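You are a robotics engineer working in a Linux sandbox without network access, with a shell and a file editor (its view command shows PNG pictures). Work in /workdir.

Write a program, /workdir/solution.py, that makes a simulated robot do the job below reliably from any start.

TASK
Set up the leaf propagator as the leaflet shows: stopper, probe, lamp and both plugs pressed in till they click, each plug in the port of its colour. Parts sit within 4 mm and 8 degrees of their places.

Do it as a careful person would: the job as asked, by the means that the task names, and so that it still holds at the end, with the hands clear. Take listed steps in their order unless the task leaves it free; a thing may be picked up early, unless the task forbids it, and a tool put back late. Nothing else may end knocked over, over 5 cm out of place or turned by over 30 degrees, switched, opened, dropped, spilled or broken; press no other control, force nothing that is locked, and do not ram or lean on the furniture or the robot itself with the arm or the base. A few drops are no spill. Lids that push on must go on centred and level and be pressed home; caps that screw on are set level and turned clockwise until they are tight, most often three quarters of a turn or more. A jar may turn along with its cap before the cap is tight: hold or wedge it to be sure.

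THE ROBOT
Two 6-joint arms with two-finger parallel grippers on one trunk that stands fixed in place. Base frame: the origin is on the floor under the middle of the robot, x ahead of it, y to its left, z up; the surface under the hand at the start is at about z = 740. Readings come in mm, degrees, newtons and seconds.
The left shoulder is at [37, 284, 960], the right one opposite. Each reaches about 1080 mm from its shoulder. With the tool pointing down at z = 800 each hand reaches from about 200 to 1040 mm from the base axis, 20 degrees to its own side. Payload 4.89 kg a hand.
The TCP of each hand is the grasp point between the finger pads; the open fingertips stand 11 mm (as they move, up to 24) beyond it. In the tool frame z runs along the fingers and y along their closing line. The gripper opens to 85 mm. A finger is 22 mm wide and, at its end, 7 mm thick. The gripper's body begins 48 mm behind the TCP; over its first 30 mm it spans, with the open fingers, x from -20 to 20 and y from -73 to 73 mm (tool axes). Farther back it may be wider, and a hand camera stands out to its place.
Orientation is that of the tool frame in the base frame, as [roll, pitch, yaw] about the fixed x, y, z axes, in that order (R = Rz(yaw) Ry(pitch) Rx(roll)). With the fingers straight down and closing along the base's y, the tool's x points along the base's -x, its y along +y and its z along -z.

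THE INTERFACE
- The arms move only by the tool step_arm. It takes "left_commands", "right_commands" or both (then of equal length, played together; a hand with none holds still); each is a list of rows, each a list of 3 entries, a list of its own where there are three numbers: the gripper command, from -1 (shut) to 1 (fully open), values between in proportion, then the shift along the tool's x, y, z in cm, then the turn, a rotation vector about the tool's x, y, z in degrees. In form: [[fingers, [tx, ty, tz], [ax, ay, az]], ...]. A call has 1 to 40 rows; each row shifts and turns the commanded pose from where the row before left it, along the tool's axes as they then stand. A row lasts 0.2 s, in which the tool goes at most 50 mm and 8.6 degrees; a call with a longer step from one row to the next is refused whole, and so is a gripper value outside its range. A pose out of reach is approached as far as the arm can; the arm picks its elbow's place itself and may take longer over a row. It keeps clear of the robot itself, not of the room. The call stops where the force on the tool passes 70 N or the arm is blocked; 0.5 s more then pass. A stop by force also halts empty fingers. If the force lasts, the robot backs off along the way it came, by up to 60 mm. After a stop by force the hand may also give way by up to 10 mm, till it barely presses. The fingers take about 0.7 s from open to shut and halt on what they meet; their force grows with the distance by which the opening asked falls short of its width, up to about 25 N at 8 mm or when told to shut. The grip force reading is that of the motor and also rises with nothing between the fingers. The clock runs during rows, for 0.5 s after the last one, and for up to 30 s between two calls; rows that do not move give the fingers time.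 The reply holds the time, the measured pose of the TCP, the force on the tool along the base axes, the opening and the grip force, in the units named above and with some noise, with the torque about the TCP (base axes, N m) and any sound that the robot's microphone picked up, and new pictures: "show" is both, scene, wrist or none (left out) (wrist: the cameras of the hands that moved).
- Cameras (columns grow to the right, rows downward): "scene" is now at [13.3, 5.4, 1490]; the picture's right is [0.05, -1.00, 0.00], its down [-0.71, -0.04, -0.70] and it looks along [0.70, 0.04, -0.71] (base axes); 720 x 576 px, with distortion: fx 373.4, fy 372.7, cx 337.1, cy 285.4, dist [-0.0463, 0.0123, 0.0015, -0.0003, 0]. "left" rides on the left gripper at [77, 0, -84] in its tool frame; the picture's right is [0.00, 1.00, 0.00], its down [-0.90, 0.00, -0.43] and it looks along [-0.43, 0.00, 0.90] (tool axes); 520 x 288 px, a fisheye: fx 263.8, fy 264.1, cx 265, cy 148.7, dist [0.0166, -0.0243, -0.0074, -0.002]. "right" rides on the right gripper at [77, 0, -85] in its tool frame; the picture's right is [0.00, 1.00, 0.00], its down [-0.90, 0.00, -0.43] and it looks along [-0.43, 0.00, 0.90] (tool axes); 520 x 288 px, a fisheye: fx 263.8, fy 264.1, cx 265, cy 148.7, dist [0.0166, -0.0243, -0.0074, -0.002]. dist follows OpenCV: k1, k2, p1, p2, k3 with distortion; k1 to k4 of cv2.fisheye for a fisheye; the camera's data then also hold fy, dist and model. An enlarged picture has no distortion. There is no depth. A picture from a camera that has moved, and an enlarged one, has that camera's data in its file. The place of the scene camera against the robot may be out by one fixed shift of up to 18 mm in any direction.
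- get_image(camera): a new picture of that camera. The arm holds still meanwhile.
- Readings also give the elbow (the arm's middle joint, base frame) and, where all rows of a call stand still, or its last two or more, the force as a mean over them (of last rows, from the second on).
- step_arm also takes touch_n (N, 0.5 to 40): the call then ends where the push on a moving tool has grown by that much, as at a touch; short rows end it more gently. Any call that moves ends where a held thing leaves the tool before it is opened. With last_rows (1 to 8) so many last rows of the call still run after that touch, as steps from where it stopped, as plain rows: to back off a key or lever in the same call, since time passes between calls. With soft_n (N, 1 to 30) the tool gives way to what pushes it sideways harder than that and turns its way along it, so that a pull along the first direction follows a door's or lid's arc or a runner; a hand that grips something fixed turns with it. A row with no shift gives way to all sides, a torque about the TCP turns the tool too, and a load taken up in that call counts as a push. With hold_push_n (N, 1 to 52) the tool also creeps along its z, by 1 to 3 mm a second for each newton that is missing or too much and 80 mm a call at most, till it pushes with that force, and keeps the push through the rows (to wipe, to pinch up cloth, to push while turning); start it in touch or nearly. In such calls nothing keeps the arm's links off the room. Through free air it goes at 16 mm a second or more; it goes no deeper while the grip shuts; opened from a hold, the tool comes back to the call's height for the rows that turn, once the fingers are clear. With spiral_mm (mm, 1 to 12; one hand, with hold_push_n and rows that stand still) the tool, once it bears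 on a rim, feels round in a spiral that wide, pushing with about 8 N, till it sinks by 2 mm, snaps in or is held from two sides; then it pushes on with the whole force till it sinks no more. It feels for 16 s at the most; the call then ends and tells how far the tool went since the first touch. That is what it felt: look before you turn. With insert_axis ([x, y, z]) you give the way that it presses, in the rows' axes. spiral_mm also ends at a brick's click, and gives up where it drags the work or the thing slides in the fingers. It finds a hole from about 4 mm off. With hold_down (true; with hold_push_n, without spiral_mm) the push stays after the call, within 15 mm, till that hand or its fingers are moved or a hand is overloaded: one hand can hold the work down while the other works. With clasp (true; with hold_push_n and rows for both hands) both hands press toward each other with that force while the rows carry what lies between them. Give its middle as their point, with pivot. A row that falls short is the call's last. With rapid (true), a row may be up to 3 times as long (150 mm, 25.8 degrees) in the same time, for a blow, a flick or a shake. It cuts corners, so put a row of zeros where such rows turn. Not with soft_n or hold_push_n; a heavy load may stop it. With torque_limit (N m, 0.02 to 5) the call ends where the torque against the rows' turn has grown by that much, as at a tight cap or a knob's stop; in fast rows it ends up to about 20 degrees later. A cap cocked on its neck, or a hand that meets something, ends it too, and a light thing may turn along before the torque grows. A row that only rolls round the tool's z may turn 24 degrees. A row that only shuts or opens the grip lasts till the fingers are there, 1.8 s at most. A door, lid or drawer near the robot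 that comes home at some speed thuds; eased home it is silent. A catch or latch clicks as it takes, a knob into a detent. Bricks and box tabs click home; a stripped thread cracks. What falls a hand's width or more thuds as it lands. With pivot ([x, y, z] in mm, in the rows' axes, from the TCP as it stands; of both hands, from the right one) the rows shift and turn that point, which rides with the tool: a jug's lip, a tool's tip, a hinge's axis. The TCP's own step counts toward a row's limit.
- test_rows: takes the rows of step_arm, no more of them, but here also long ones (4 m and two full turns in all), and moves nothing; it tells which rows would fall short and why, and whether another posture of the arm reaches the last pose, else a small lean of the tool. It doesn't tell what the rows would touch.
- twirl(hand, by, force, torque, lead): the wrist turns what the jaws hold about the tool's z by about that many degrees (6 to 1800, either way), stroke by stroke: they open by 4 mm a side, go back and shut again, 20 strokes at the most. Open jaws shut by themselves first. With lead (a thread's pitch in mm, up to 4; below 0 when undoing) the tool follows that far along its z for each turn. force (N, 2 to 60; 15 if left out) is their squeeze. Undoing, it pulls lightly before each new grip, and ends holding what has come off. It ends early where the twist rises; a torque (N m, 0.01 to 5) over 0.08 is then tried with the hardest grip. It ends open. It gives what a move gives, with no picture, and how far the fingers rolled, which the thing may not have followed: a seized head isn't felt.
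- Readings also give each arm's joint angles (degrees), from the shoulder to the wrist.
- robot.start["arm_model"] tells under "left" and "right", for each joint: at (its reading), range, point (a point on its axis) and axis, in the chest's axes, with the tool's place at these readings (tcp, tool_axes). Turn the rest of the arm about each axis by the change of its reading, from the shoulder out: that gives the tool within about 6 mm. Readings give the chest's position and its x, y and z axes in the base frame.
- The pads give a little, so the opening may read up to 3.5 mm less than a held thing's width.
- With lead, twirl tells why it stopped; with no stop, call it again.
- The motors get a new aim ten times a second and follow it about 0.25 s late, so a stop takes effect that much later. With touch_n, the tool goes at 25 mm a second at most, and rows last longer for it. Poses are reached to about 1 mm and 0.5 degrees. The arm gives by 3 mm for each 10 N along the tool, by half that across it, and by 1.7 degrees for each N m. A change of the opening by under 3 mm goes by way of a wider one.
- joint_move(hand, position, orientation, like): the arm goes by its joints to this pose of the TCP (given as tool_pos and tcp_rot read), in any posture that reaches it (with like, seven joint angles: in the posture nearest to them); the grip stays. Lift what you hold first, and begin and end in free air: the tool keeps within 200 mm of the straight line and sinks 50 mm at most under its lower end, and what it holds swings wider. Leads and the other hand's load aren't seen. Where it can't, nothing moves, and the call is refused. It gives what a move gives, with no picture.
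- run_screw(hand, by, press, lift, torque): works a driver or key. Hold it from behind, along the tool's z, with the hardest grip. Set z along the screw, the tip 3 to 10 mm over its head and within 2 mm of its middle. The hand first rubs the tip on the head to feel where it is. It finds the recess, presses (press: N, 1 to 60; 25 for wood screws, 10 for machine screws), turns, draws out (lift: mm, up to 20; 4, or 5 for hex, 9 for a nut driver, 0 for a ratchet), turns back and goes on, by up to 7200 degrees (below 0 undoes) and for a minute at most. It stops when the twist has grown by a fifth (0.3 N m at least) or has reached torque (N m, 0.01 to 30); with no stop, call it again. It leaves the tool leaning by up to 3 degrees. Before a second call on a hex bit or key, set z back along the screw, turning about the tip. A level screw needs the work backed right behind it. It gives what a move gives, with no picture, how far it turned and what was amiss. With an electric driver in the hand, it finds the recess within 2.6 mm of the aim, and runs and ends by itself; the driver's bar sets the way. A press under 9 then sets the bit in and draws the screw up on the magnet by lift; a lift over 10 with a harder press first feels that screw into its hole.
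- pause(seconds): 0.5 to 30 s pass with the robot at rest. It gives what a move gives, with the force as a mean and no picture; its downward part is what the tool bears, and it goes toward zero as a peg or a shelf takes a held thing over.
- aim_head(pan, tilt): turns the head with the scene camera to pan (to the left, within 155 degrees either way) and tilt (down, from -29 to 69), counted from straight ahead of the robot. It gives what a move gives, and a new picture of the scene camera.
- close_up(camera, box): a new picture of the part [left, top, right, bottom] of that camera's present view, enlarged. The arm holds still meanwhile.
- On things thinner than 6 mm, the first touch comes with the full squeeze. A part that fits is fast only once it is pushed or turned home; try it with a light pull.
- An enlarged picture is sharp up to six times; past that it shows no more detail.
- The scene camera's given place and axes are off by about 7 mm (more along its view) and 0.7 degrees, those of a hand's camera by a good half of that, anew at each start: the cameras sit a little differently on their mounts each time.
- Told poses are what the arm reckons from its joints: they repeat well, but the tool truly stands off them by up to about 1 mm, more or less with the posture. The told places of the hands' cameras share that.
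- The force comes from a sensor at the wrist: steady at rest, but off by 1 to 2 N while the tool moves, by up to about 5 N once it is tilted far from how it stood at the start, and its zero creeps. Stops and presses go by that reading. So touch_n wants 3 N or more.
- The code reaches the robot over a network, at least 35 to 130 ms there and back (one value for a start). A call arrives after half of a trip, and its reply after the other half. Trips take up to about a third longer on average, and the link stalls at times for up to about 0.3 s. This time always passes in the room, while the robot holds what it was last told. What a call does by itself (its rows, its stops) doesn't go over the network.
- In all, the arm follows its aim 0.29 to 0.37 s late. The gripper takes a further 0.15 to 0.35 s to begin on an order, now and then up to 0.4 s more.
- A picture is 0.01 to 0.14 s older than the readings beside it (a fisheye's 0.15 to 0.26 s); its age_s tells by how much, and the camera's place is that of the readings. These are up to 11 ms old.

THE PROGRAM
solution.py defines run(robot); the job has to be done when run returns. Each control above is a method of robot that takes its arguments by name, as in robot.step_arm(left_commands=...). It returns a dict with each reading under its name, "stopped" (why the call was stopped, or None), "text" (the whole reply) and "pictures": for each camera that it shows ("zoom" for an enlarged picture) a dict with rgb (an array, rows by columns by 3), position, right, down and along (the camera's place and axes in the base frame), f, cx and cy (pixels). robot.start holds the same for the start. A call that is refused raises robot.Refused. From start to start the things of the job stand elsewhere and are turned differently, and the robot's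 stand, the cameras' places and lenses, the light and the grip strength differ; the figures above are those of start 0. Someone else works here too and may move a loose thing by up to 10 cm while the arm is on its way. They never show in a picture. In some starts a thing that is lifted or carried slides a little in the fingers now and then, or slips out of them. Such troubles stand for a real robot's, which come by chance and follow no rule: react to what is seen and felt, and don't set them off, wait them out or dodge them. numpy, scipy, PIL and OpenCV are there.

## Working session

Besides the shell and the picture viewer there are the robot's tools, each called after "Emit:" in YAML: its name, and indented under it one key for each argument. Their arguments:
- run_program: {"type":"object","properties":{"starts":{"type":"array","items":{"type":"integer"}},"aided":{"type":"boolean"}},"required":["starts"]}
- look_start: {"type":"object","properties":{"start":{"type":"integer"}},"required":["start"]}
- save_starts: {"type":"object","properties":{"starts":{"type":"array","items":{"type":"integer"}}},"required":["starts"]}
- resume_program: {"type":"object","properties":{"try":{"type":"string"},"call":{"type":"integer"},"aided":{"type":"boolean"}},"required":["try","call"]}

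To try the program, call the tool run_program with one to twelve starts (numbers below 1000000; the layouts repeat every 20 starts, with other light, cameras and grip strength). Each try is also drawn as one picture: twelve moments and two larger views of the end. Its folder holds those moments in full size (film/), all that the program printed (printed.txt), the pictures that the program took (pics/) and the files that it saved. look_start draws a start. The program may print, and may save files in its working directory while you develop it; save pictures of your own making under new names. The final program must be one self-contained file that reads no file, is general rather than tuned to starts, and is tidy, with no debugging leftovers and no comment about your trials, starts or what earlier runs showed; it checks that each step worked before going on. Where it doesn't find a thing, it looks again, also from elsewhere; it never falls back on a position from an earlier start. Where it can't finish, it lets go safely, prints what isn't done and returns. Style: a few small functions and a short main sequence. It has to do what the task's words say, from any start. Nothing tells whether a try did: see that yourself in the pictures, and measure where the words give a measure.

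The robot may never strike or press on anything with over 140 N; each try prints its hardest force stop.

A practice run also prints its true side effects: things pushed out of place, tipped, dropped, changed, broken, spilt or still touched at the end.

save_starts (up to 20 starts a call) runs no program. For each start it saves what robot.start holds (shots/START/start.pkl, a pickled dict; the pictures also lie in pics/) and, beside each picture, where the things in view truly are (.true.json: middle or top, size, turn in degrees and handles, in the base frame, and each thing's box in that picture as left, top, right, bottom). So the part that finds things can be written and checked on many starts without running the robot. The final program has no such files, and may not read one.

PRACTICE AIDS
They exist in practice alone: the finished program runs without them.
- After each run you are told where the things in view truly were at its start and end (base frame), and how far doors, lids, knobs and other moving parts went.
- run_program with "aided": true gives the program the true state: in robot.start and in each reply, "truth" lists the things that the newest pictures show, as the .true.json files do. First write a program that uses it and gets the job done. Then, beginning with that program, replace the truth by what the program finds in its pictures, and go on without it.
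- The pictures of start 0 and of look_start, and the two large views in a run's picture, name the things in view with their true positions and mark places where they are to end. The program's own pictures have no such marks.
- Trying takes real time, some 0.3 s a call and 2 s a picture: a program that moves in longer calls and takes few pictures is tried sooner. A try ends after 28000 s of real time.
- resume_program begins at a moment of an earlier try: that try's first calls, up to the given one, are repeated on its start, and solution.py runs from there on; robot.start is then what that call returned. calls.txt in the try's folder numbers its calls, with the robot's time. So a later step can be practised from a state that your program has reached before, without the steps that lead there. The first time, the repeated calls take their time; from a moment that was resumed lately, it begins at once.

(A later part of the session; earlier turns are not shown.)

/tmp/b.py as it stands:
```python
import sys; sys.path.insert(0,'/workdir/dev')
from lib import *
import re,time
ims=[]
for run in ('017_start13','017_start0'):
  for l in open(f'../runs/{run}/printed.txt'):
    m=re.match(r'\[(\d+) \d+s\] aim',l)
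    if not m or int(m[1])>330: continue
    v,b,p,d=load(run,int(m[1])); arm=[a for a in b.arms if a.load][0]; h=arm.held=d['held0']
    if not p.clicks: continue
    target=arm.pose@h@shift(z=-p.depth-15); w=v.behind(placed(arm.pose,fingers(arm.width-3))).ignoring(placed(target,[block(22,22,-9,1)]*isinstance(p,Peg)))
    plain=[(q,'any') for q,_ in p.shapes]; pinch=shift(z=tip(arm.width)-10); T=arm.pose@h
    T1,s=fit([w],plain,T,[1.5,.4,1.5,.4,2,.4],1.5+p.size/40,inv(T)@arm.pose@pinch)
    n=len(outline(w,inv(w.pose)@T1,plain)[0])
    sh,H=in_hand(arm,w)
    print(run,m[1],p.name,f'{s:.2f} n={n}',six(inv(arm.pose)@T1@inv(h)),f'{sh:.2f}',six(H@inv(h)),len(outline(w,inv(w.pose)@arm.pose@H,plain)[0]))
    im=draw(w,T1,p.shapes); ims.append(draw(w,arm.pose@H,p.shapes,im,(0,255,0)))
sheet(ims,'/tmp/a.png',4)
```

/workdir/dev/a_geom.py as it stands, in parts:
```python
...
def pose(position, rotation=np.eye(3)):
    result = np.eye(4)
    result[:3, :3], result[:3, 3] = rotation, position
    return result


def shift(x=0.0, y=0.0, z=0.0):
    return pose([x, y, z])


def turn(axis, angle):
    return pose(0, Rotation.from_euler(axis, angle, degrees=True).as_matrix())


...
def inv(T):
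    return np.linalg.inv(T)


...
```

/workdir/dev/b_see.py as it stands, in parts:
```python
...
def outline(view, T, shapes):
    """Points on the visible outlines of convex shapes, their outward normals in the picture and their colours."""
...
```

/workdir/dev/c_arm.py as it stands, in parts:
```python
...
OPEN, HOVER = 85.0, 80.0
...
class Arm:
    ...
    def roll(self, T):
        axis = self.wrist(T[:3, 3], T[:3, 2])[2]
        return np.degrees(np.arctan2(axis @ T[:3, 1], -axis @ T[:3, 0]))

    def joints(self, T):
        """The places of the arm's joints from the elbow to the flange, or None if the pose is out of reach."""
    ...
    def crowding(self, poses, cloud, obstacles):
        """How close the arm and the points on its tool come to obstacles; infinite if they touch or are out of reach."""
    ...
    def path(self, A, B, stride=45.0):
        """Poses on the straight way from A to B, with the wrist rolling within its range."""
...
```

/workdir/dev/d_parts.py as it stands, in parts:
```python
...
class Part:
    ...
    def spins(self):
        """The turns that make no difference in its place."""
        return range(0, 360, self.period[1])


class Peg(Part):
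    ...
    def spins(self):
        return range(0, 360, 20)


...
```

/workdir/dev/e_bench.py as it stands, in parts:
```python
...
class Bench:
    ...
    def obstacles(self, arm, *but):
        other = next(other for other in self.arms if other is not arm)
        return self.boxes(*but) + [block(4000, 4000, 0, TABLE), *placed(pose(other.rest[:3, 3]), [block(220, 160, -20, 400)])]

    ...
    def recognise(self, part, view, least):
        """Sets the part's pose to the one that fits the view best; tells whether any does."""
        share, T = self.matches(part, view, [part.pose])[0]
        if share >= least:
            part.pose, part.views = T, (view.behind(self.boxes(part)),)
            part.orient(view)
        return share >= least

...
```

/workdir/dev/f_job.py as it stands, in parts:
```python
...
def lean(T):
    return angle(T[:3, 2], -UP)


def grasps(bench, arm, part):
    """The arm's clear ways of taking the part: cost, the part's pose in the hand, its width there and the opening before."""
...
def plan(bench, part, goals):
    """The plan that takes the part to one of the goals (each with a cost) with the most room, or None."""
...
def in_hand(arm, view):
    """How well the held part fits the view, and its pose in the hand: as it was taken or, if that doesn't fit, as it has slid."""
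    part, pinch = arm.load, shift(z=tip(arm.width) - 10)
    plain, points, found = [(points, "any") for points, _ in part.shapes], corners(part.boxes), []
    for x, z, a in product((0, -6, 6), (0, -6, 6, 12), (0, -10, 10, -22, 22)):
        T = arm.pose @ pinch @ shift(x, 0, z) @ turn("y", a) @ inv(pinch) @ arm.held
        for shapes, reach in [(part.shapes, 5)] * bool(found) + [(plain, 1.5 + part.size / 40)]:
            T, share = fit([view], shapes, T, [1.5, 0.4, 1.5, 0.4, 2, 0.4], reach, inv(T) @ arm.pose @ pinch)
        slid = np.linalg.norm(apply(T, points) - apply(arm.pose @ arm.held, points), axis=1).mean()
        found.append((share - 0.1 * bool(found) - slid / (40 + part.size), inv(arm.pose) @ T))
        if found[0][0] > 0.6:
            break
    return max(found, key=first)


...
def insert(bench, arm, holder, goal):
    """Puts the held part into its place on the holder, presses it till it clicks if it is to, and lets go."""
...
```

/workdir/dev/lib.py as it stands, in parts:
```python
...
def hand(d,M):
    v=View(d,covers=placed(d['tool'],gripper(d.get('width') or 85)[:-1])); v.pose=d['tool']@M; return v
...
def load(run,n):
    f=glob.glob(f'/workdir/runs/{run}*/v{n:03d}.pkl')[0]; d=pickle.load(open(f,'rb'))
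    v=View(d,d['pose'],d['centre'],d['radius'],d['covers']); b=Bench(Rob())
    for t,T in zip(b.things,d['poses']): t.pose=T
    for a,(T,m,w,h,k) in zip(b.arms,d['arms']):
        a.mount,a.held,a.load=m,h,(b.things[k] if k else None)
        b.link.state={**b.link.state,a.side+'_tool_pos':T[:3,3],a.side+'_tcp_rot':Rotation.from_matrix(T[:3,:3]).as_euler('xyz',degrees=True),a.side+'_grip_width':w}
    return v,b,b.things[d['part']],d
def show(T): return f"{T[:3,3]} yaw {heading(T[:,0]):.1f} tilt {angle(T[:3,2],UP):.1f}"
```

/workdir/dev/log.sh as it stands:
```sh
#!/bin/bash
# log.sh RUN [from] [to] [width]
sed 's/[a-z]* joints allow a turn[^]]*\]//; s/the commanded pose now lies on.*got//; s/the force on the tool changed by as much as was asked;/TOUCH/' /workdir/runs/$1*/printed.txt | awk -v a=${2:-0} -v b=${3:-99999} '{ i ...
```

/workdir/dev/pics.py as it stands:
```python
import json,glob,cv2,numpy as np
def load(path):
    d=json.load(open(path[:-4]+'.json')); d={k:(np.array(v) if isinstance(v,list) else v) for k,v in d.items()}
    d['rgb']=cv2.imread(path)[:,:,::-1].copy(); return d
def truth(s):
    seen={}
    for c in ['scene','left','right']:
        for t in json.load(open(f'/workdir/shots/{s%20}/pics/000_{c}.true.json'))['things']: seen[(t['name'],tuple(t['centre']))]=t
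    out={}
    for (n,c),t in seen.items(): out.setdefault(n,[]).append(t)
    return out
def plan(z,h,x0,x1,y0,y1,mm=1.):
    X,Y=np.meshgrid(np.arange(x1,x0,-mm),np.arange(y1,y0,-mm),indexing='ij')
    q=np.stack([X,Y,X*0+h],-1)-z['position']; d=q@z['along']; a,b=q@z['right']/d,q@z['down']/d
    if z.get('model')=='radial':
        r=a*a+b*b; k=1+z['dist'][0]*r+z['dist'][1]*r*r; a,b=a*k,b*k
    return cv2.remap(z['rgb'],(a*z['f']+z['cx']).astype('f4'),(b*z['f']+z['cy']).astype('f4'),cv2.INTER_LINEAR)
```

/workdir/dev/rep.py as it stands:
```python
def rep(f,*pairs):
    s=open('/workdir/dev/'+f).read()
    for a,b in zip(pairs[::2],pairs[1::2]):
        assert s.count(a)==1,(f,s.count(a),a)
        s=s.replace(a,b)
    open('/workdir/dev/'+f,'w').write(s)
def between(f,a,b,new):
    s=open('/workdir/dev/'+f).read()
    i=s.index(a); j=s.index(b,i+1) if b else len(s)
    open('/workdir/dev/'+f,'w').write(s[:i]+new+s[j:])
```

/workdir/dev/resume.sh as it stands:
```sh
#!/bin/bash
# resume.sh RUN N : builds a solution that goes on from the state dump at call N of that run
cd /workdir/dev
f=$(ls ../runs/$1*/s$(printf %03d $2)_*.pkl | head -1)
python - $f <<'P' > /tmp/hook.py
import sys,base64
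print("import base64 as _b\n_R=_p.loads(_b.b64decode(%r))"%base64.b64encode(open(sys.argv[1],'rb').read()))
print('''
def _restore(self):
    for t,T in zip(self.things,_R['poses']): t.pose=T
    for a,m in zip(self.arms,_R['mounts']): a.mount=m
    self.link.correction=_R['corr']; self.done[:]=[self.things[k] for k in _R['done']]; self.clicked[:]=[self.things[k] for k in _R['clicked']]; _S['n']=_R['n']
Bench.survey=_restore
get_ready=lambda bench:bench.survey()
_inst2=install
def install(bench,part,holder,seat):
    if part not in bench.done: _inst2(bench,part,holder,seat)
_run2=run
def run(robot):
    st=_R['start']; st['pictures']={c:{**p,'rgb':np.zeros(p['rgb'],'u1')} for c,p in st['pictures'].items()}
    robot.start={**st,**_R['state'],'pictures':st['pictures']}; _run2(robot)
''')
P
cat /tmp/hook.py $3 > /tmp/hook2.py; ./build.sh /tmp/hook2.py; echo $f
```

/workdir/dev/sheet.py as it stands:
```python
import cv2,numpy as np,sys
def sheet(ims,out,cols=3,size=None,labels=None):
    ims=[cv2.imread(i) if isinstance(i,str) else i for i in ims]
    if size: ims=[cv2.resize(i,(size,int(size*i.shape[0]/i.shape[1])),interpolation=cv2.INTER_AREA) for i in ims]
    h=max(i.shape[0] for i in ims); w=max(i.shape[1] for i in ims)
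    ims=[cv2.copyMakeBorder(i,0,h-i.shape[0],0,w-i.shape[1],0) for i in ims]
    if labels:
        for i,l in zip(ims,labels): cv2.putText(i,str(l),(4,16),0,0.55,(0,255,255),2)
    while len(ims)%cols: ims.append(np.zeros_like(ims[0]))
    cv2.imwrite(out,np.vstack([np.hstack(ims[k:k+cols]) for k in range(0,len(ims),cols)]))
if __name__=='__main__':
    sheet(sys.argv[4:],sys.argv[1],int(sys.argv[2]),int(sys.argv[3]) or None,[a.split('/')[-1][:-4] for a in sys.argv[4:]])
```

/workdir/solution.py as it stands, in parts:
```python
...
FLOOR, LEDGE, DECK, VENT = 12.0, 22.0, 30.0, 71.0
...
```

View /tmp/a.png

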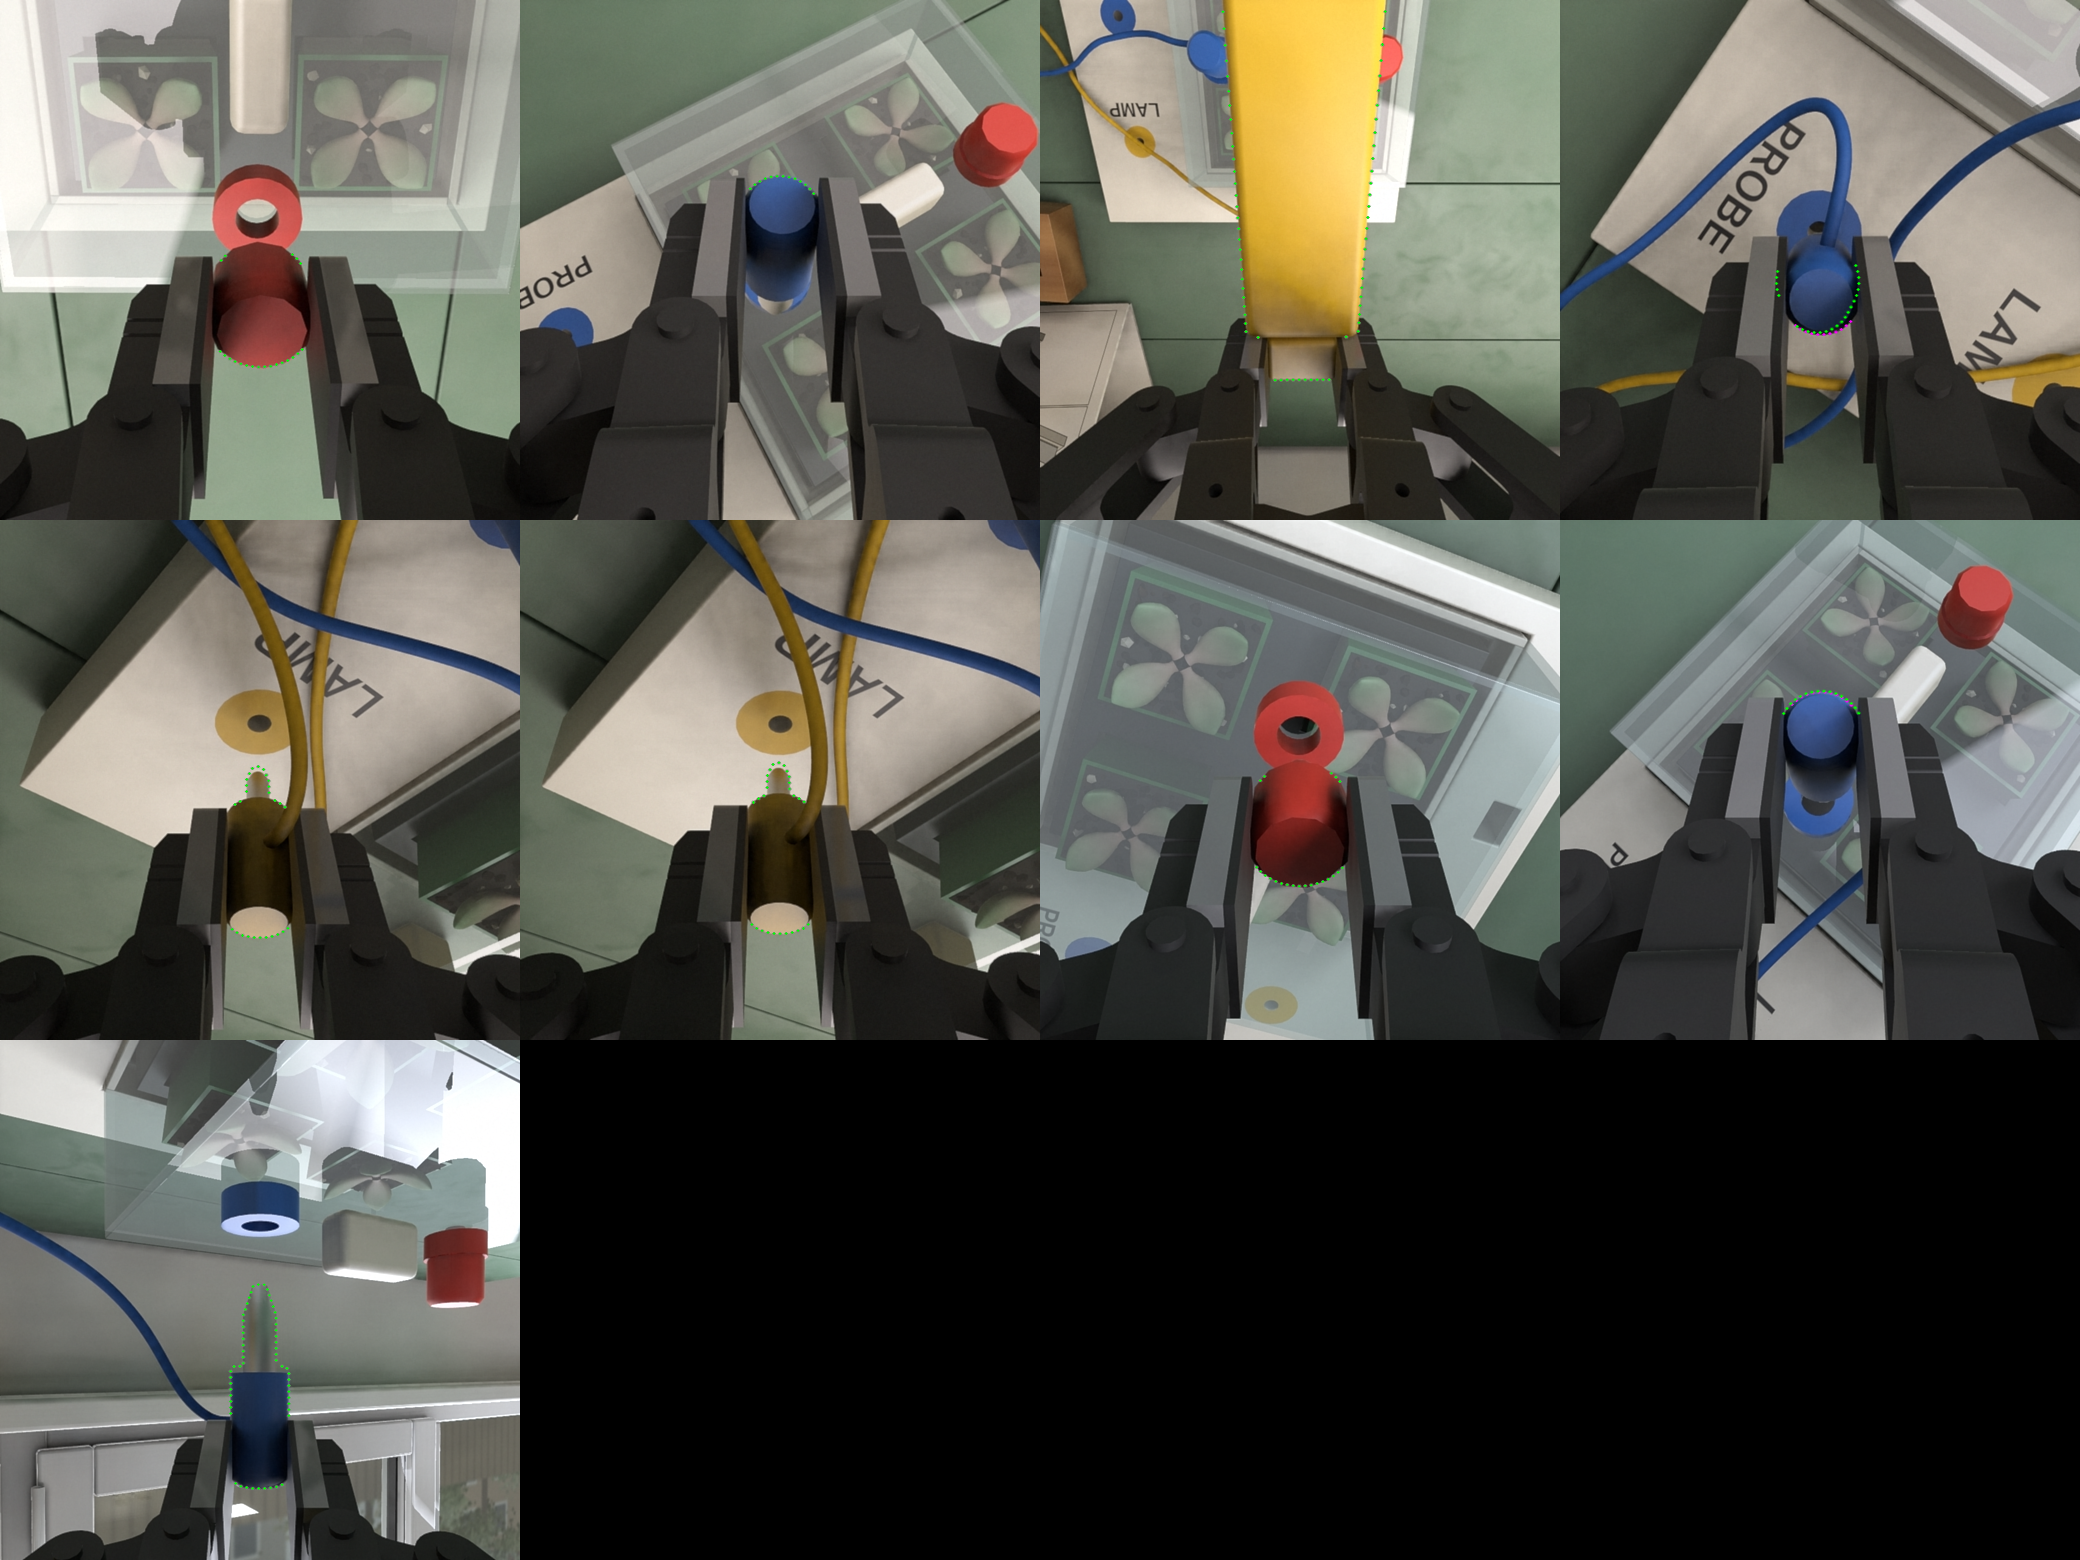

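```bash
cd /workdir/dev; export OMP_NUM_THREADS=1; python - <<'E'
from rep import *
rep('f_job.py','''        if found[0][0] > 0.6:
            break
''','''        if not found[1:] and share > 0.65 * min(1, len(outline(view, inv(view.pose) @ T, plain)[0]) / 20):
            break
''')
E
python /tmp/b.py; ./resume.sh 017_start13 220
```

```text
017_start13 215 stopper 1.00 n=21 [ 0.03 -0.04 -0.01  0.01 -0.49  0.01] 1.00 [ 0.03 -0.04 -0.01  0.01 -0.49  0.01] 21
017_start13 237 probe 0.65 n=13 [-0.32 -0.31 -0.07  0.05 -0.06 -0.01] 0.64 [-0.32 -0.31 -0.07  0.05 -0.06 -0.01] 13
017_start13 259 lamp 1.00 n=68 [-0.57  0.06  0.11  0.04 -0.67 -0.14] 0.99 [-0.57  0.06  0.11  0.04 -0.67 -0.14] 68
017_start13 280 blue plug 0.55 n=11 [-1.15 -0.05 -0.82 -0.    0.25 -0.01] 0.53 [-1.15 -0.05 -0.82 -0.    0.25 -0.01] 11
017_start13 302 yellow plug 0.86 n=27 [ 0.08  0.03 -0.53 -0.16 -0.26  0.06] 0.85 [ 0.08  0.03 -0.53 -0.16 -0.26  0.06] 27
017_start13 323 yellow plug 0.86 n=28 [ 0.37  0.03 -0.17 -0.18 -0.24  0.06] 0.85 [ 0.37  0.03 -0.17 -0.18 -0.24  0.06] 28
017_start0 201 stopper 1.00 n=22 [ 0.3   0.07 -0.   -0.03 -0.4   0.01] 1.00 [ 0.3   0.07 -0.   -0.03 -0.4   0.01] 22
017_start0 241 probe 0.55 n=12 [ 0.34  0.13  0.23 -0.02  0.1   0.  ] 0.54 [ 0.34  0.13  0.23 -0.02  0.1   0.  ] 12
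017_start0 262 probe 0.86 n=58 [ 0.47  0.02 -0.08  0.01  0.76 -0.03] 0.85 [ 0.47  0.02 -0.08  0.01  0.76 -0.03] 58
1373 ../solution.py
../runs/017_start13/s220_probe.pkl
```

Emit:
resume_program:
  try: "017_start13"
  call: 220
  aided: true

```text
start 13: the program ran to its end; ended at 730 s after 143 calls; force stops 0; side effects: none; picture: runs/018_start13/film.png
truly, at the start (base frame, mm): cell grid middle [678.0, 230.0, 750.0], turned 176.0 degrees; leaf cutting cell middle [641.0, 423.0, 765.0], turned -16.0 degrees; leaf cutting cell middle [560.0, 265.0, 765.0], turned 88.0 degrees; leaf cutting cell middle [355.0, 359.0, 765.0], turned 168.0 degrees; leaf cutting cell middle [438.0, 130.0, 765.0], turned -7.0 degrees; clear dome middle [850.0, 413.0, 780.0], turned 69.0 degrees; vent stopper middle [726.0, -382.0, 774.0], turned -94.0 degrees; blue probe middle [629.0, -372.0, 748.0], turned -97.0 degrees; grow lamp middle [670.0, -147.0, 835.0], turned -94.0 degrees; yellow plug middle [704.0, -220.0, 779.0], turned -94.0 degrees; blue plug middle [695.0, -340.0, 779.0], turned -89.0 degrees; probe lead middle [590.0, -317.0, 757.0]; parts block middle [713.0, -263.0, 756.0], turned -94.0 degrees; propagator leaflet middle [883.0, -297.0, 873.0], turned -88.0 degrees; propagator base middle [598.0, 35.0, 755.0], turned -90.0 degrees; lamp lead middle [617.0, -186.0, 755.0]
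truly, at the end (base frame, mm): cell grid middle [585.0, 71.0, 762.0], turned -180.0 degrees; leaf cutting cell middle [553.0, 40.0, 777.0], turned 0.0 degrees; leaf cutting cell middle [615.0, 103.0, 777.0], turned 90.0 degrees; leaf cutting cell middle [616.0, 39.0, 777.0], turned -180.0 degrees; leaf cutting cell middle [554.0, 103.0, 777.0], turned 0.0 degrees; clear dome middle [584.0, 71.0, 802.0], turned -90.0 degrees; vent stopper middle [584.0, 111.0, 835.0], turned -89.0 degrees; blue probe middle [584.0, 31.0, 835.0], turned -78.0 degrees; grow lamp middle [616.0, 70.0, 835.0], turned -90.0 degrees; yellow plug middle [631.0, -43.0, 778.0], turned -73.0 degrees; blue plug middle [555.0, -43.0, 777.0], turned -156.0 degrees
6.8  840.6] F [-0.5  1.4  0.3] w 33.6 | 
[343 587s] right 6 {'touch_n': 6} [ 696.5 -221.4  802.4] F [ 0.4  1.5 -0.2] w 33.6 | 
[345 590s] confirm yellow plug 0.78 moved [-0.3  0.   0.8] tilt 1 true [704.0, -220.0, 779.0] yaw -94.0 tilt 0 err [-0.4  0.9 -0.1]
[346 593s] right 1  [ 696.5 -221.4  802.6] F [-0.3  1.5  0.4] w 14.0 | 
[347 600s] right 7  [ 696.9 -221.2  845.5] F [ 0.8  2.  -1.9] w 14.0 | 
[348 610s] right 9  [623.8 -46.7 843.1] F [ 0.1  0.5 -0.8] w 14.0 | 
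[350 617s] aim yellow plug 0.26 held moved [ 0.9  0.  -1.2] [-0.   0.1  0. ] holder 0.82 moved [ 0.1 -0.1 -0.1] true [631.0, -43.0, 819.0] yaw -72.0 tilt 1 err [-2.3  0.3  1.3]
[351 627s] right 6  [624.8 -45.7 817.4] F [ 0.4  0.4 -0.8] w 14.0 | 
[352 632s] right 12 {'touch_n': 4} [625.9 -45.9 815.8] F [0.3 0.8 0.5] w 14.0 | stopped in row 4 (right hand): the force on the tool changed by as much as was asked; the commanded pose now lies on the row's line, as far along as the tool got
[353 672s] right 5 {'hold_push_n': 20, 'insert_axis': array([0.3, 0. , 0.9]), 'spiral_mm': 4} [622.9 -46.7 801.9] F [1.4 0.8 0.7] w 14.0 | the right tool went since the first touch: [-2.2, -0.7, -13.5] stopped in row 5 (right hand): it sank and bears again, or is held from two sides; the commanded pose is now the measured one
[354 681s] right 6  [623.  -46.2 841.8] F [ 0.4  2.  -1.4] w 14.0 | 
[356 687s] aim yellow plug 0.29 held moved [ 0.4  0.1 -0.7] [-0.1 -0.3  0. ] holder 0.84 moved [-0.1  0.1 -0.1] true [630.0, -42.0, 818.0] yaw -72.0 tilt 1 err [-2.4 -0.8  1.6]
[357 696s] right 6  [625.6 -45.8 816.5] F [ 0.2  1.6 -1.3] w 14.0 | 
[358 702s] right 12 {'touch_n': 4} [625.8 -45.6 813.5] F [0.4 2.3 0.6] w 14.0 | stopped in row 4 (right hand): the force on the tool changed by as much as was asked; the commanded pose now lies on the row's line, as far along as the tool got
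[359 739s] right 5 {'hold_push_n': 20, 'insert_axis': array([0.3, 0. , 0.9]), 'spiral_mm': 6} [623.3 -46.7 801.3] F [1.3 1.2 1. ] w 14.0 | the right tool went since the first touch: [-2.6, -1.0, -11.8] heard: snap stopped in row 5 (right hand): it sank and bears again, or is held from two sides; the commanded pose is now the measured one
[360 746s] right 1  [623.2 -46.6 801.3] F [-0.4  0.9 -0.6] w 22.8 | 
[361 752s] right 8  [606.8 -59.8 857.2] F [-0.1  1.2 -0.8] w 22.8 | 
[362 755s] right 12  [ 559.3 -359.1 1190.5] F [-0.7  2.1  0. ] w 22.8 | 
[363 756s] left 2  [ 559.5  360.3 1190. ] F [-0.4  0.   0.8] w 22.8 | 
Not done: nothing
[363 756s] end
```

```bash
cd /workdir/dev; ./log.sh 018_start13 0 999 300; python sheet.py /tmp/a.png 5 400 $(ls ../runs/018_start13/d*.jpg)
```

```text
[220 0s] === install probe
[223 7s] see parts block True 0.74 [ 712.7 -262.6  740.1] yaw -94.1 tilt 0.1 true [713.0, -263.0, 756.0] yaw -94.0 tilt 0 err [-0.3  0.4  0.1]
[225 9s] see blue plug True 0.96 [ 694.4 -338.8  772.5] yaw -178.6 tilt 0.2 true [695.0, -340.0, 779.0] yaw -89.0 tilt 0 err [-0.6  1.3 -0. ]
[225 14s] plan blue plug right roll -23>-22 lean 20>20 open 34 [ 699.5 -279.3  772.1] yaw -174.1 tilt 0.1
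[229 23s] confirm blue plug 0.87 moved [ 0.2 -0.2 -0.7] tilt 0 true [695.0, -340.0, 779.0] yaw -89.0 tilt 0 err [-0.4  1.1 -0.7]
[231 26s] right 6 {'touch_n': 6} [ 686.4 -341.   802.5] F [-0.2  0.6  0.7] w 34.0 | 
[233 29s] confirm blue plug 0.50 moved [-0.   0.   0.1] tilt 0 true [695.0, -340.0, 779.0] yaw -89.0 tilt 0 err [-0.4  1.1 -0.6]
[238 43s] aim blue plug 0.40 held moved [-0.3 -0.1 -0.3] [ 0.2 -0.1 -0.1] holder 0.53 moved [ 0.2 -0.   0. ] true [700.0, -280.0, 822.0] yaw -84.0 tilt 0 err [-0.5  0.6  0.5]
[240 55s] right 12 {'touch_n': 4} [ 692.  -282.7  802.6] F [0.3 1.4 1.3] w 14.0 | stopped in row 12 (right hand): TOUCH 
[245 67s] see probe True 0.84 [ 628.4 -376.3  747.6] yaw -5.8 tilt 78.7 true [624.0, -376.0, 748.0] yaw -97.0 tilt 90 err [-0.5  0.5  0.6]
[245 68s] plan probe left roll 140>81 lean 29>50 open 36 [584.5  32.3 832.9] yaw 90.2 tilt 0.2
Trying again: no clear way for the left hand
[250 88s] see probe True 0.89 [ 628.2 -376.4  747.5] yaw -6.4 tilt 79.0 true [624.0, -376.0, 748.0] yaw -97.0 tilt 90 err [-0.6  0.3  0.4]
[250 88s] plan probe left roll 139>111 lean 29>50 open 36 [584.5  32.3 832.9] yaw 70.2 tilt 0.2
Trying again: no clear way for the left hand
[255 106s] see probe True 0.83 [ 628.6 -376.   747.4] yaw -6.9 tilt 79.1 true [624.0, -376.0, 748.0] yaw -97.0 tilt 90 err [-0.3  0.7  0.4]
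[255 107s] plan probe left roll 140>111 lean 29>50 open 36 [584.5  32.3 832.9] yaw 70.2 tilt 0.2
Trying again: no clear way for the left hand
[260 126s] see probe True 0.85 [ 628.8 -376.3  747.4] yaw -6.2 tilt 80.4 true [624.0, -376.0, 748.0] yaw -97.0 tilt 90 err [-0.1  0.4  0.2]
[260 126s] plan probe left roll 139>111 lean 30>50 open 36 [584.5  32.3 832.9] yaw 70.2 tilt 0.2
[265 147s] confirm probe 0.65 moved [-0.5  0.6  1.1] tilt 81 true [624.0, -376.0, 748.0] yaw -97.0 tilt 90 err [-0.5  0.9  1.3]
[267 158s] left 6 {'touch_n': 6} [ 590.9 -370.5  771.8] F [0.7 0.1 0. ] w 36.4 | 
[269 162s] confirm probe 0.72 moved [0.1 0.2 0.8] tilt 82 true [624.0, -376.0, 748.0] yaw -97.0 tilt 90 err [-0.4  1.1  1.9]
Trying again: the fingers did not close on the probe
[274 183s] see probe True 0.84 [ 629.2 -376.   749.2] yaw -16.7 tilt 84.8 true [625.0, -376.0, 748.0] yaw -103.0 tilt 90 err [-0.7  1.1  1.7]
[274 184s] plan probe left roll 144>111 lean 35>50 open 36 [584.5  32.3 832.9] yaw 70.2 tilt 0.2
[278 189s] confirm probe 0.84 moved [-0.1 -0.1 -0.5] tilt 87 true [625.0, -376.0, 748.0] yaw -103.0 tilt 90 err [-0.8  1.   1. ]
[280 195s] left 5 {'touch_n': 6} [ 590.4 -366.7  768.9] F [0.8 0.3 0.2] w 36.0 | 
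[282 200s] confirm probe 0.78 moved [ 0.  -0.1 -0.1] tilt 87 true [625.0, -376.0, 748.0] yaw -103.0 tilt 90 err [-0.8  1.   0.8]
[287 304s] aim probe 0.78 held moved [-0.1  0.6  0.1] [-0.4 -0.3  0.4] holder 0.72 moved [-1.   1.2 -0.1] true [583.0, 29.0, 888.0] yaw -77.0 tilt 4 err [0.3 2.8 0.4]
[289 323s] left 17 {'touch_n': 4} [589.7  51.2 879.8] F [0.5 0.  0.6] w 14.0 | stopped in row 14 (left hand): TOUCH 
[290 337s] left 5 {'hold_push_n': 20, 'insert_axis': array([0.8, 0. , 0.7]), 'spiral_mm': 4} [591.3  53.  870.2] F [0.8 0.  2.1] w 14.0 | the left tool went since the first touch: [1.5, 1.8, -8.5] heard: snap stopped in row 5 (left hand): it sank and bears again, or is held from two sides; the comma
[292 343s] === install lamp
[296 356s] see lamp True 0.96 [ 731.  -151.4  772.2] yaw -94.0 tilt 2.2 true [670.0, -147.0, 835.0] yaw -94.0 tilt 2 err [ 0.   0.2 -0.1]
[296 356s] plan lamp right roll 16>28 lean 2>0 open 42 [674.6  72.  770. ] yaw -89.4 tilt 0.0
[300 365s] confirm lamp 0.94 moved [ 0.2  0.1 -0.1] tilt 2 true [670.0, -147.0, 835.0] yaw -94.0 tilt 2 err [ 0.1  0.4 -0.4]
[302 368s] right 6 {'touch_n': 6} [ 728.5 -150.1  918.8] F [-0.2  1.5 -0.8] w 41.6 | 
[304 371s] confirm lamp 0.96 moved [0.6 0.8 0.2] tilt 3 true [670.0, -147.0, 835.0] yaw -94.0 tilt 2 err [ 0.4  0.9 -0.5]
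[309 397s] aim lamp 0.74 held moved [-0.1  0.1 -0.3] [0.  0.  0.3] holder 1.00 moved [-0.4 -0.1 -0. ] true [617.0, 71.0, 884.0] yaw -90.0 tilt 0 err [0.  0.7 0.1]
[311 420s] right 16 {'touch_n': 4} [677.8  71.4 916.6] F [-0.6 -0.2 -1.3] w 22.0 | heard: snap stopped in row 16 (right hand): TOUCH 
[313 425s] === install blue plug
[316 431s] see blue plug True 0.92 [ 697.8 -275.9  772.4] yaw 114.0 tilt 0.5 true [698.0, -277.0, 779.0] yaw -148.0 tilt 0 err [-0.1  1.2 -0.1]
[316 439s] plan blue plug right roll -91>-62 lean 20>20 open 34 [554.7 -42.4 769.9] yaw 110.2 tilt 0.0
[320 455s] confirm blue plug 0.72 moved [ 0.2  0.  -0.5] tilt 0 true [698.0, -277.0, 779.0] yaw -148.0 tilt 0 err [ 0.1  1.2 -0.6]
[322 460s] right 5 {'touch_n': 6} [ 697.1 -284.8  803.2] F [ 0.4 -0.2  0.1] w 34.0 | 
[324 462s] confirm blue plug 0.28 moved [0. 0. 0.] tilt 0 true [698.0, -277.0, 779.0] yaw -148.0 tilt 0 err [ 0.1  1.2 -0.6]
[329 508s] aim blue plug 0.74 held moved [-0.   0.  -0.7] [-0.   0.6  0. ] holder 0.96 moved [-0.2  0.7  0. ] true [556.0, -43.0, 820.0] yaw -156.0 tilt 0 err [-0.1  0.4  0.8]
[331 525s] right 12 {'touch_n': 4} [552.9 -50.8 811.6] F [ 0.4  0.5 -1.2] w 13.6 | stopped in row 5 (right hand): TOUCH 
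[332 544s] right 5 {'hold_push_n': 20, 'insert_axis': array([ 0.3, -0. ,  0.9]), 'spiral_mm': 4} [552.3 -51.6 800.8] F [0.8 0.3 0.8] w 13.6 | the right tool went since the first touch: [-0.3, -0.5, -6.4] heard: snap stopped in row 5 (right hand): it sank and bears again, or is held from two sides; t
[334 554s] === install yellow plug
[337 561s] see yellow plug True 0.97 [ 703.4 -219.1  772.6] yaw 172.8 tilt 0.6 true [704.0, -220.0, 779.0] yaw -94.0 tilt 0 err [-0.5  1.   0.1]
[337 570s] plan yellow plug right roll -18>-20 lean 19>20 open 34 [629.7 -41.4 770. ] yaw -169.8 tilt 0.0
[341 583s] confirm yellow plug 0.85 moved [ 0.4 -0.  -0.9] tilt 1 true [704.0, -220.0, 779.0] yaw -94.0 tilt 0 err [-0.1  0.9 -0.9]
[343 587s] right 6 {'touch_n': 6} [ 696.5 -221.4  802.4] F [ 0.4  1.5 -0.2] w 33.6 | 
[345 590s] confirm yellow plug 0.78 moved [-0.3  0.   0.8] tilt 1 true [704.0, -220.0, 779.0] yaw -94.0 tilt 0 err [-0.4  0.9 -0.1]
[350 617s] aim yellow plug 0.26 held moved [ 0.9  0.  -1.2] [-0.   0.1  0. ] holder 0.82 moved [ 0.1 -0.1 -0.1] true [631.0, -43.0, 819.0] yaw -72.0 tilt 1 err [-2.3  0.3  1.3]
[352 632s] right 12 {'touch_n': 4} [625.9 -45.9 815.8] F [0.3 0.8 0.5] w 14.0 | stopped in row 4 (right hand): TOUCH 
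[353 672s] right 5 {'hold_push_n': 20, 'insert_axis': array([0.3, 0. , 0.9]), 'spiral_mm': 4} [622.9 -46.7 801.9] F [1.4 0.8 0.7] w 14.0 | the right tool went since the first touch: [-2.2, -0.7, -13.5] stopped in row 5 (right hand): it sank and bears again, or is held from two sides; the commanded p
[356 687s] aim yellow plug 0.29 held moved [ 0.4  0.1 -0.7] [-0.1 -0.3  0. ] holder 0.84 moved [-0.1  0.1 -0.1] true [630.0, -42.0, 818.0] yaw -72.0 tilt 1 err [-2.4 -0.8  1.6]
[358 702s] right 12 {'touch_n': 4} [625.8 -45.6 813.5] F [0.4 2.3 0.6] w 14.0 | stopped in row 4 (right hand): TOUCH 
[359 739s] right 5 {'hold_push_n': 20, 'insert_axis': array([0.3, 0. , 0.9]), 'spiral_mm': 6} [623.3 -46.7 801.3] F [1.3 1.2 1. ] w 14.0 | the right tool went since the first touch: [-2.6, -1.0, -11.8] heard: snap stopped in row 5 (right hand): it sank and bears again, or is held from two sides; the
Not done: nothing
[363 756s] end
```

View /tmp/a.png

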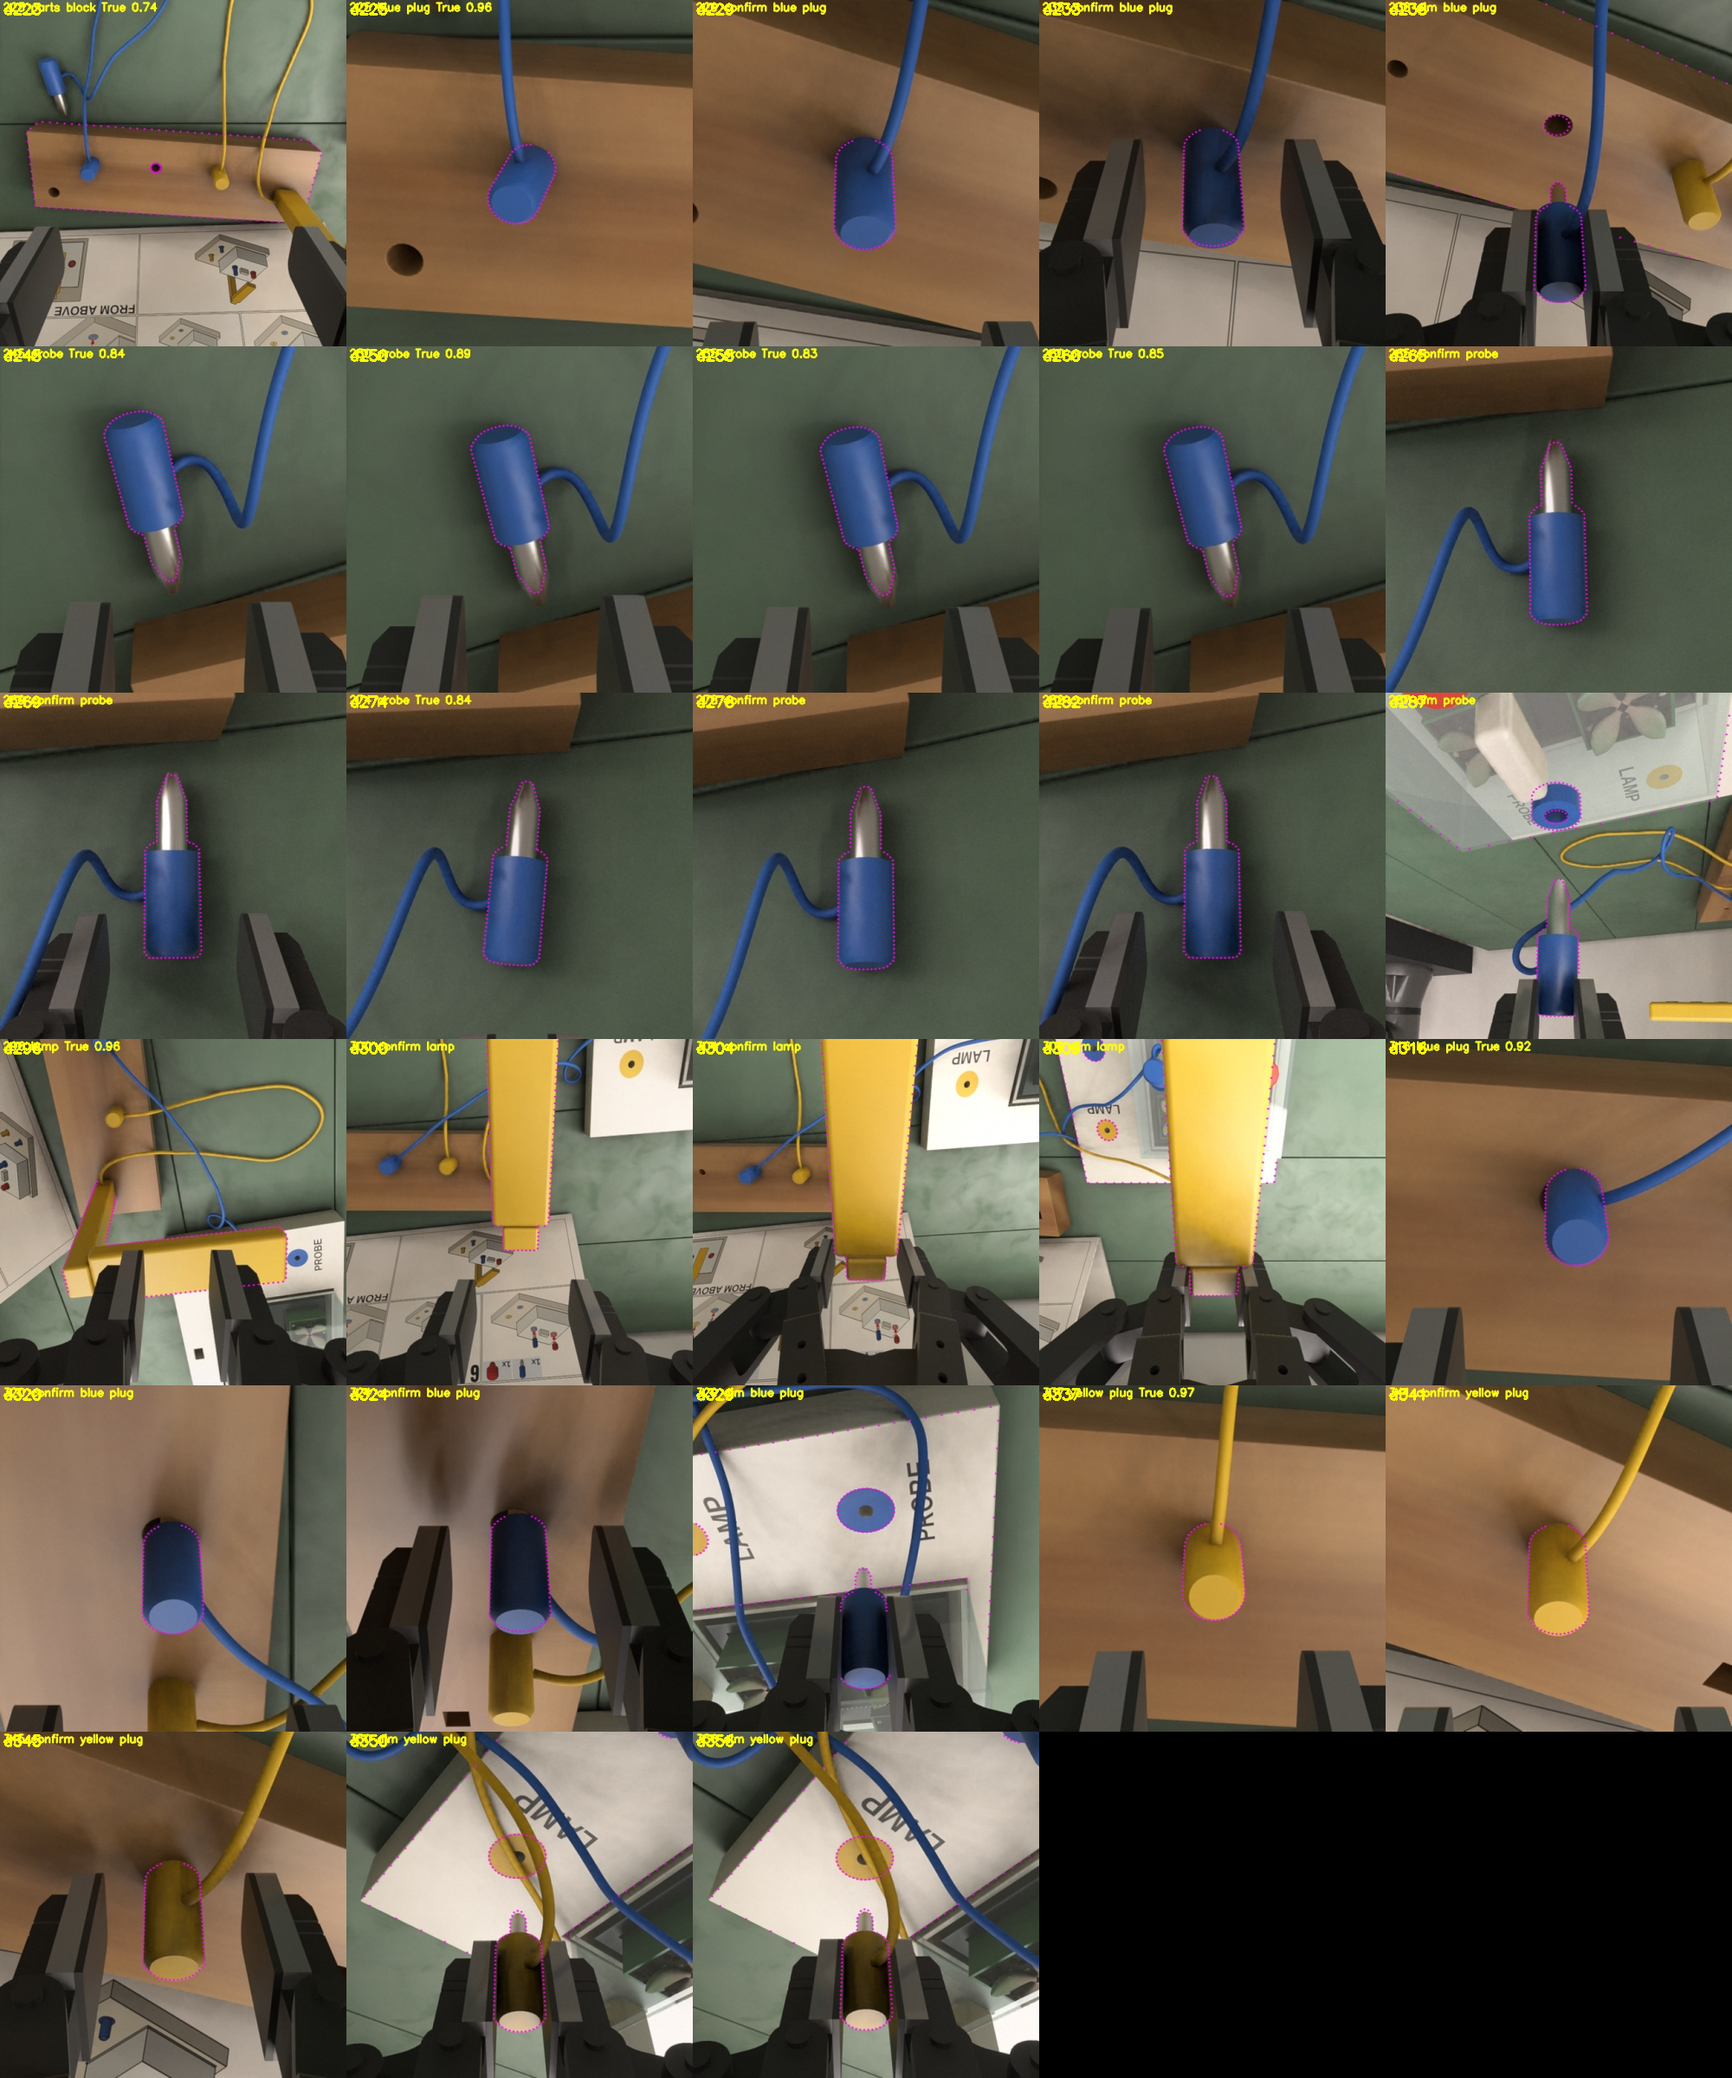

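```bash
cd /workdir/dev; export OMP_NUM_THREADS=1; grep -E '^\[(24[3-9]|26[0-4]|27[0-2]) ' ../runs/018_start13/printed.txt | cut -c1-150; cat > /tmp/c.py <<'E'
import sys; sys.path.insert(0,'/workdir/dev')
from lib import *
v,b,p,d=load('018_start13',245); b.recognise(p,v,.5)
goals=[(0,b.dome.pose@shift(40,0,VENT)@turn('z',s)) for s in p.spins()]
way=plan(b,p,goals); arm=way.arm
G=p.pose@inv(way.held)@shift(z=-HOVER); print(arm.side,show(G),arm.roll(G),arm.joints(G))
obs=b.obstacles(arm); cloud=hand(way.opening)
for rise in (0,70,120,180,260):
  for backs in ((0,0),(0,120),(0,200)):
    here=arm.rest
    route=[shift(-back, 0, max(here[2, 3], G[2, 3]) + rise - T[2, 3]) @ T for T, back in zip((here, G), backs)] + [G]
    poses=[T for A, B in zip([here] + route, route) for T in arm.path(A, B, 25)]
    print(rise,backs,''.join('R' if arm.joints(T) is None else 'x' if arm.crowding([T],cloud,obs)==np.inf else '.' for T in poses))
for a in b.arms:
  print(a.side,[(round(c,1),round(lean(p.pose@inv(h))),round(a.roll(p.pose@inv(h)))) for c,h,*_ in grasps(b,a,p)])
E
python /tmp/c.py
```

```text
[243 64s] right 9  [ 612.8 -365.6  861.7] F [-0.1  0.9  0. ] w 22.8 | 
[245 67s] see probe True 0.84 [ 628.4 -376.3  747.6] yaw -5.8 tilt 78.7 true [624.0, -376.0, 748.0] yaw -97.0 tilt 90 err [-0.5  0.5  0.6]
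[245 68s] plan probe left roll 140>81 lean 29>50 open 36 [584.5  32.3 832.9] yaw 90.2 tilt 0.2
[246 72s] left 1  [ 560.6  360.  1190.6] F [-1.   0.3  0.1] w 36.4 | 
[247 76s] right 9  [ 561.7 -360.3 1190.1] F [-0.2  0.6 -0.6] w 22.8 | 
[248 85s] right 9  [ 606.1 -368.   861.1] F [-0.2  1.3  0.4] w 22.8 | 
[260 126s] see probe True 0.85 [ 628.8 -376.3  747.4] yaw -6.2 tilt 80.4 true [624.0, -376.0, 748.0] yaw -97.0 tilt 90 err [-0.1  0.4  0.2]
[260 126s] plan probe left roll 139>111 lean 30>50 open 36 [584.5  32.3 832.9] yaw 70.2 tilt 0.2
[261 129s] left 1  [ 560.6  360.  1190.6] F [-0.4  0.   0.7] w 36.4 | 
[262 133s] right 9  [ 560.7 -360.  1189.8] F [ 0.   1.3 -0.3] w 22.8 | 
[263 145s] left 30  [ 546.9 -364.2  839.9] F [0.8 0.7 0.2] w 36.4 | 
[270 168s] left 1  [ 589.6 -371.2  775.4] F [-3.2  1.3  6.3] w 0.0 | 
[271 175s] left 1  [ 589.6 -371.1  775.5] F [0.7 0.3 0.4] w 10.0 | 
[272 179s] left 8  [ 560.7 -365.8  823.7] F [1.2 0.4 0. ] w 10.0 | Traceback (most recent call last):
  File "/tmp/c.py", line 5, in <module>
    way=plan(b,p,goals); arm=way.arm
  File "/workdir/dev/f_job.py", line 35, in plan
    for (cost, held, *widths), (extra, goal) in product(grasps(bench, arm, part), goals):
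                                                ~~~~~~~^^^^^^^^^^^^^^^^^^^^^^^^^^^^^^^^^
  File "/workdir/dev/f_job.py", line 24, in grasps
    cost = arm.crowding([T, T @ shift(z=-30), T @ shift(z=-HOVER), shift(z=part.depth + 30) @ T], hand(width + slack), obstacles)
                                                                                                  ~~~~^^^^^^^^^^^^^^^
TypeError: hand() missing 1 required positional argument: 'M'
```

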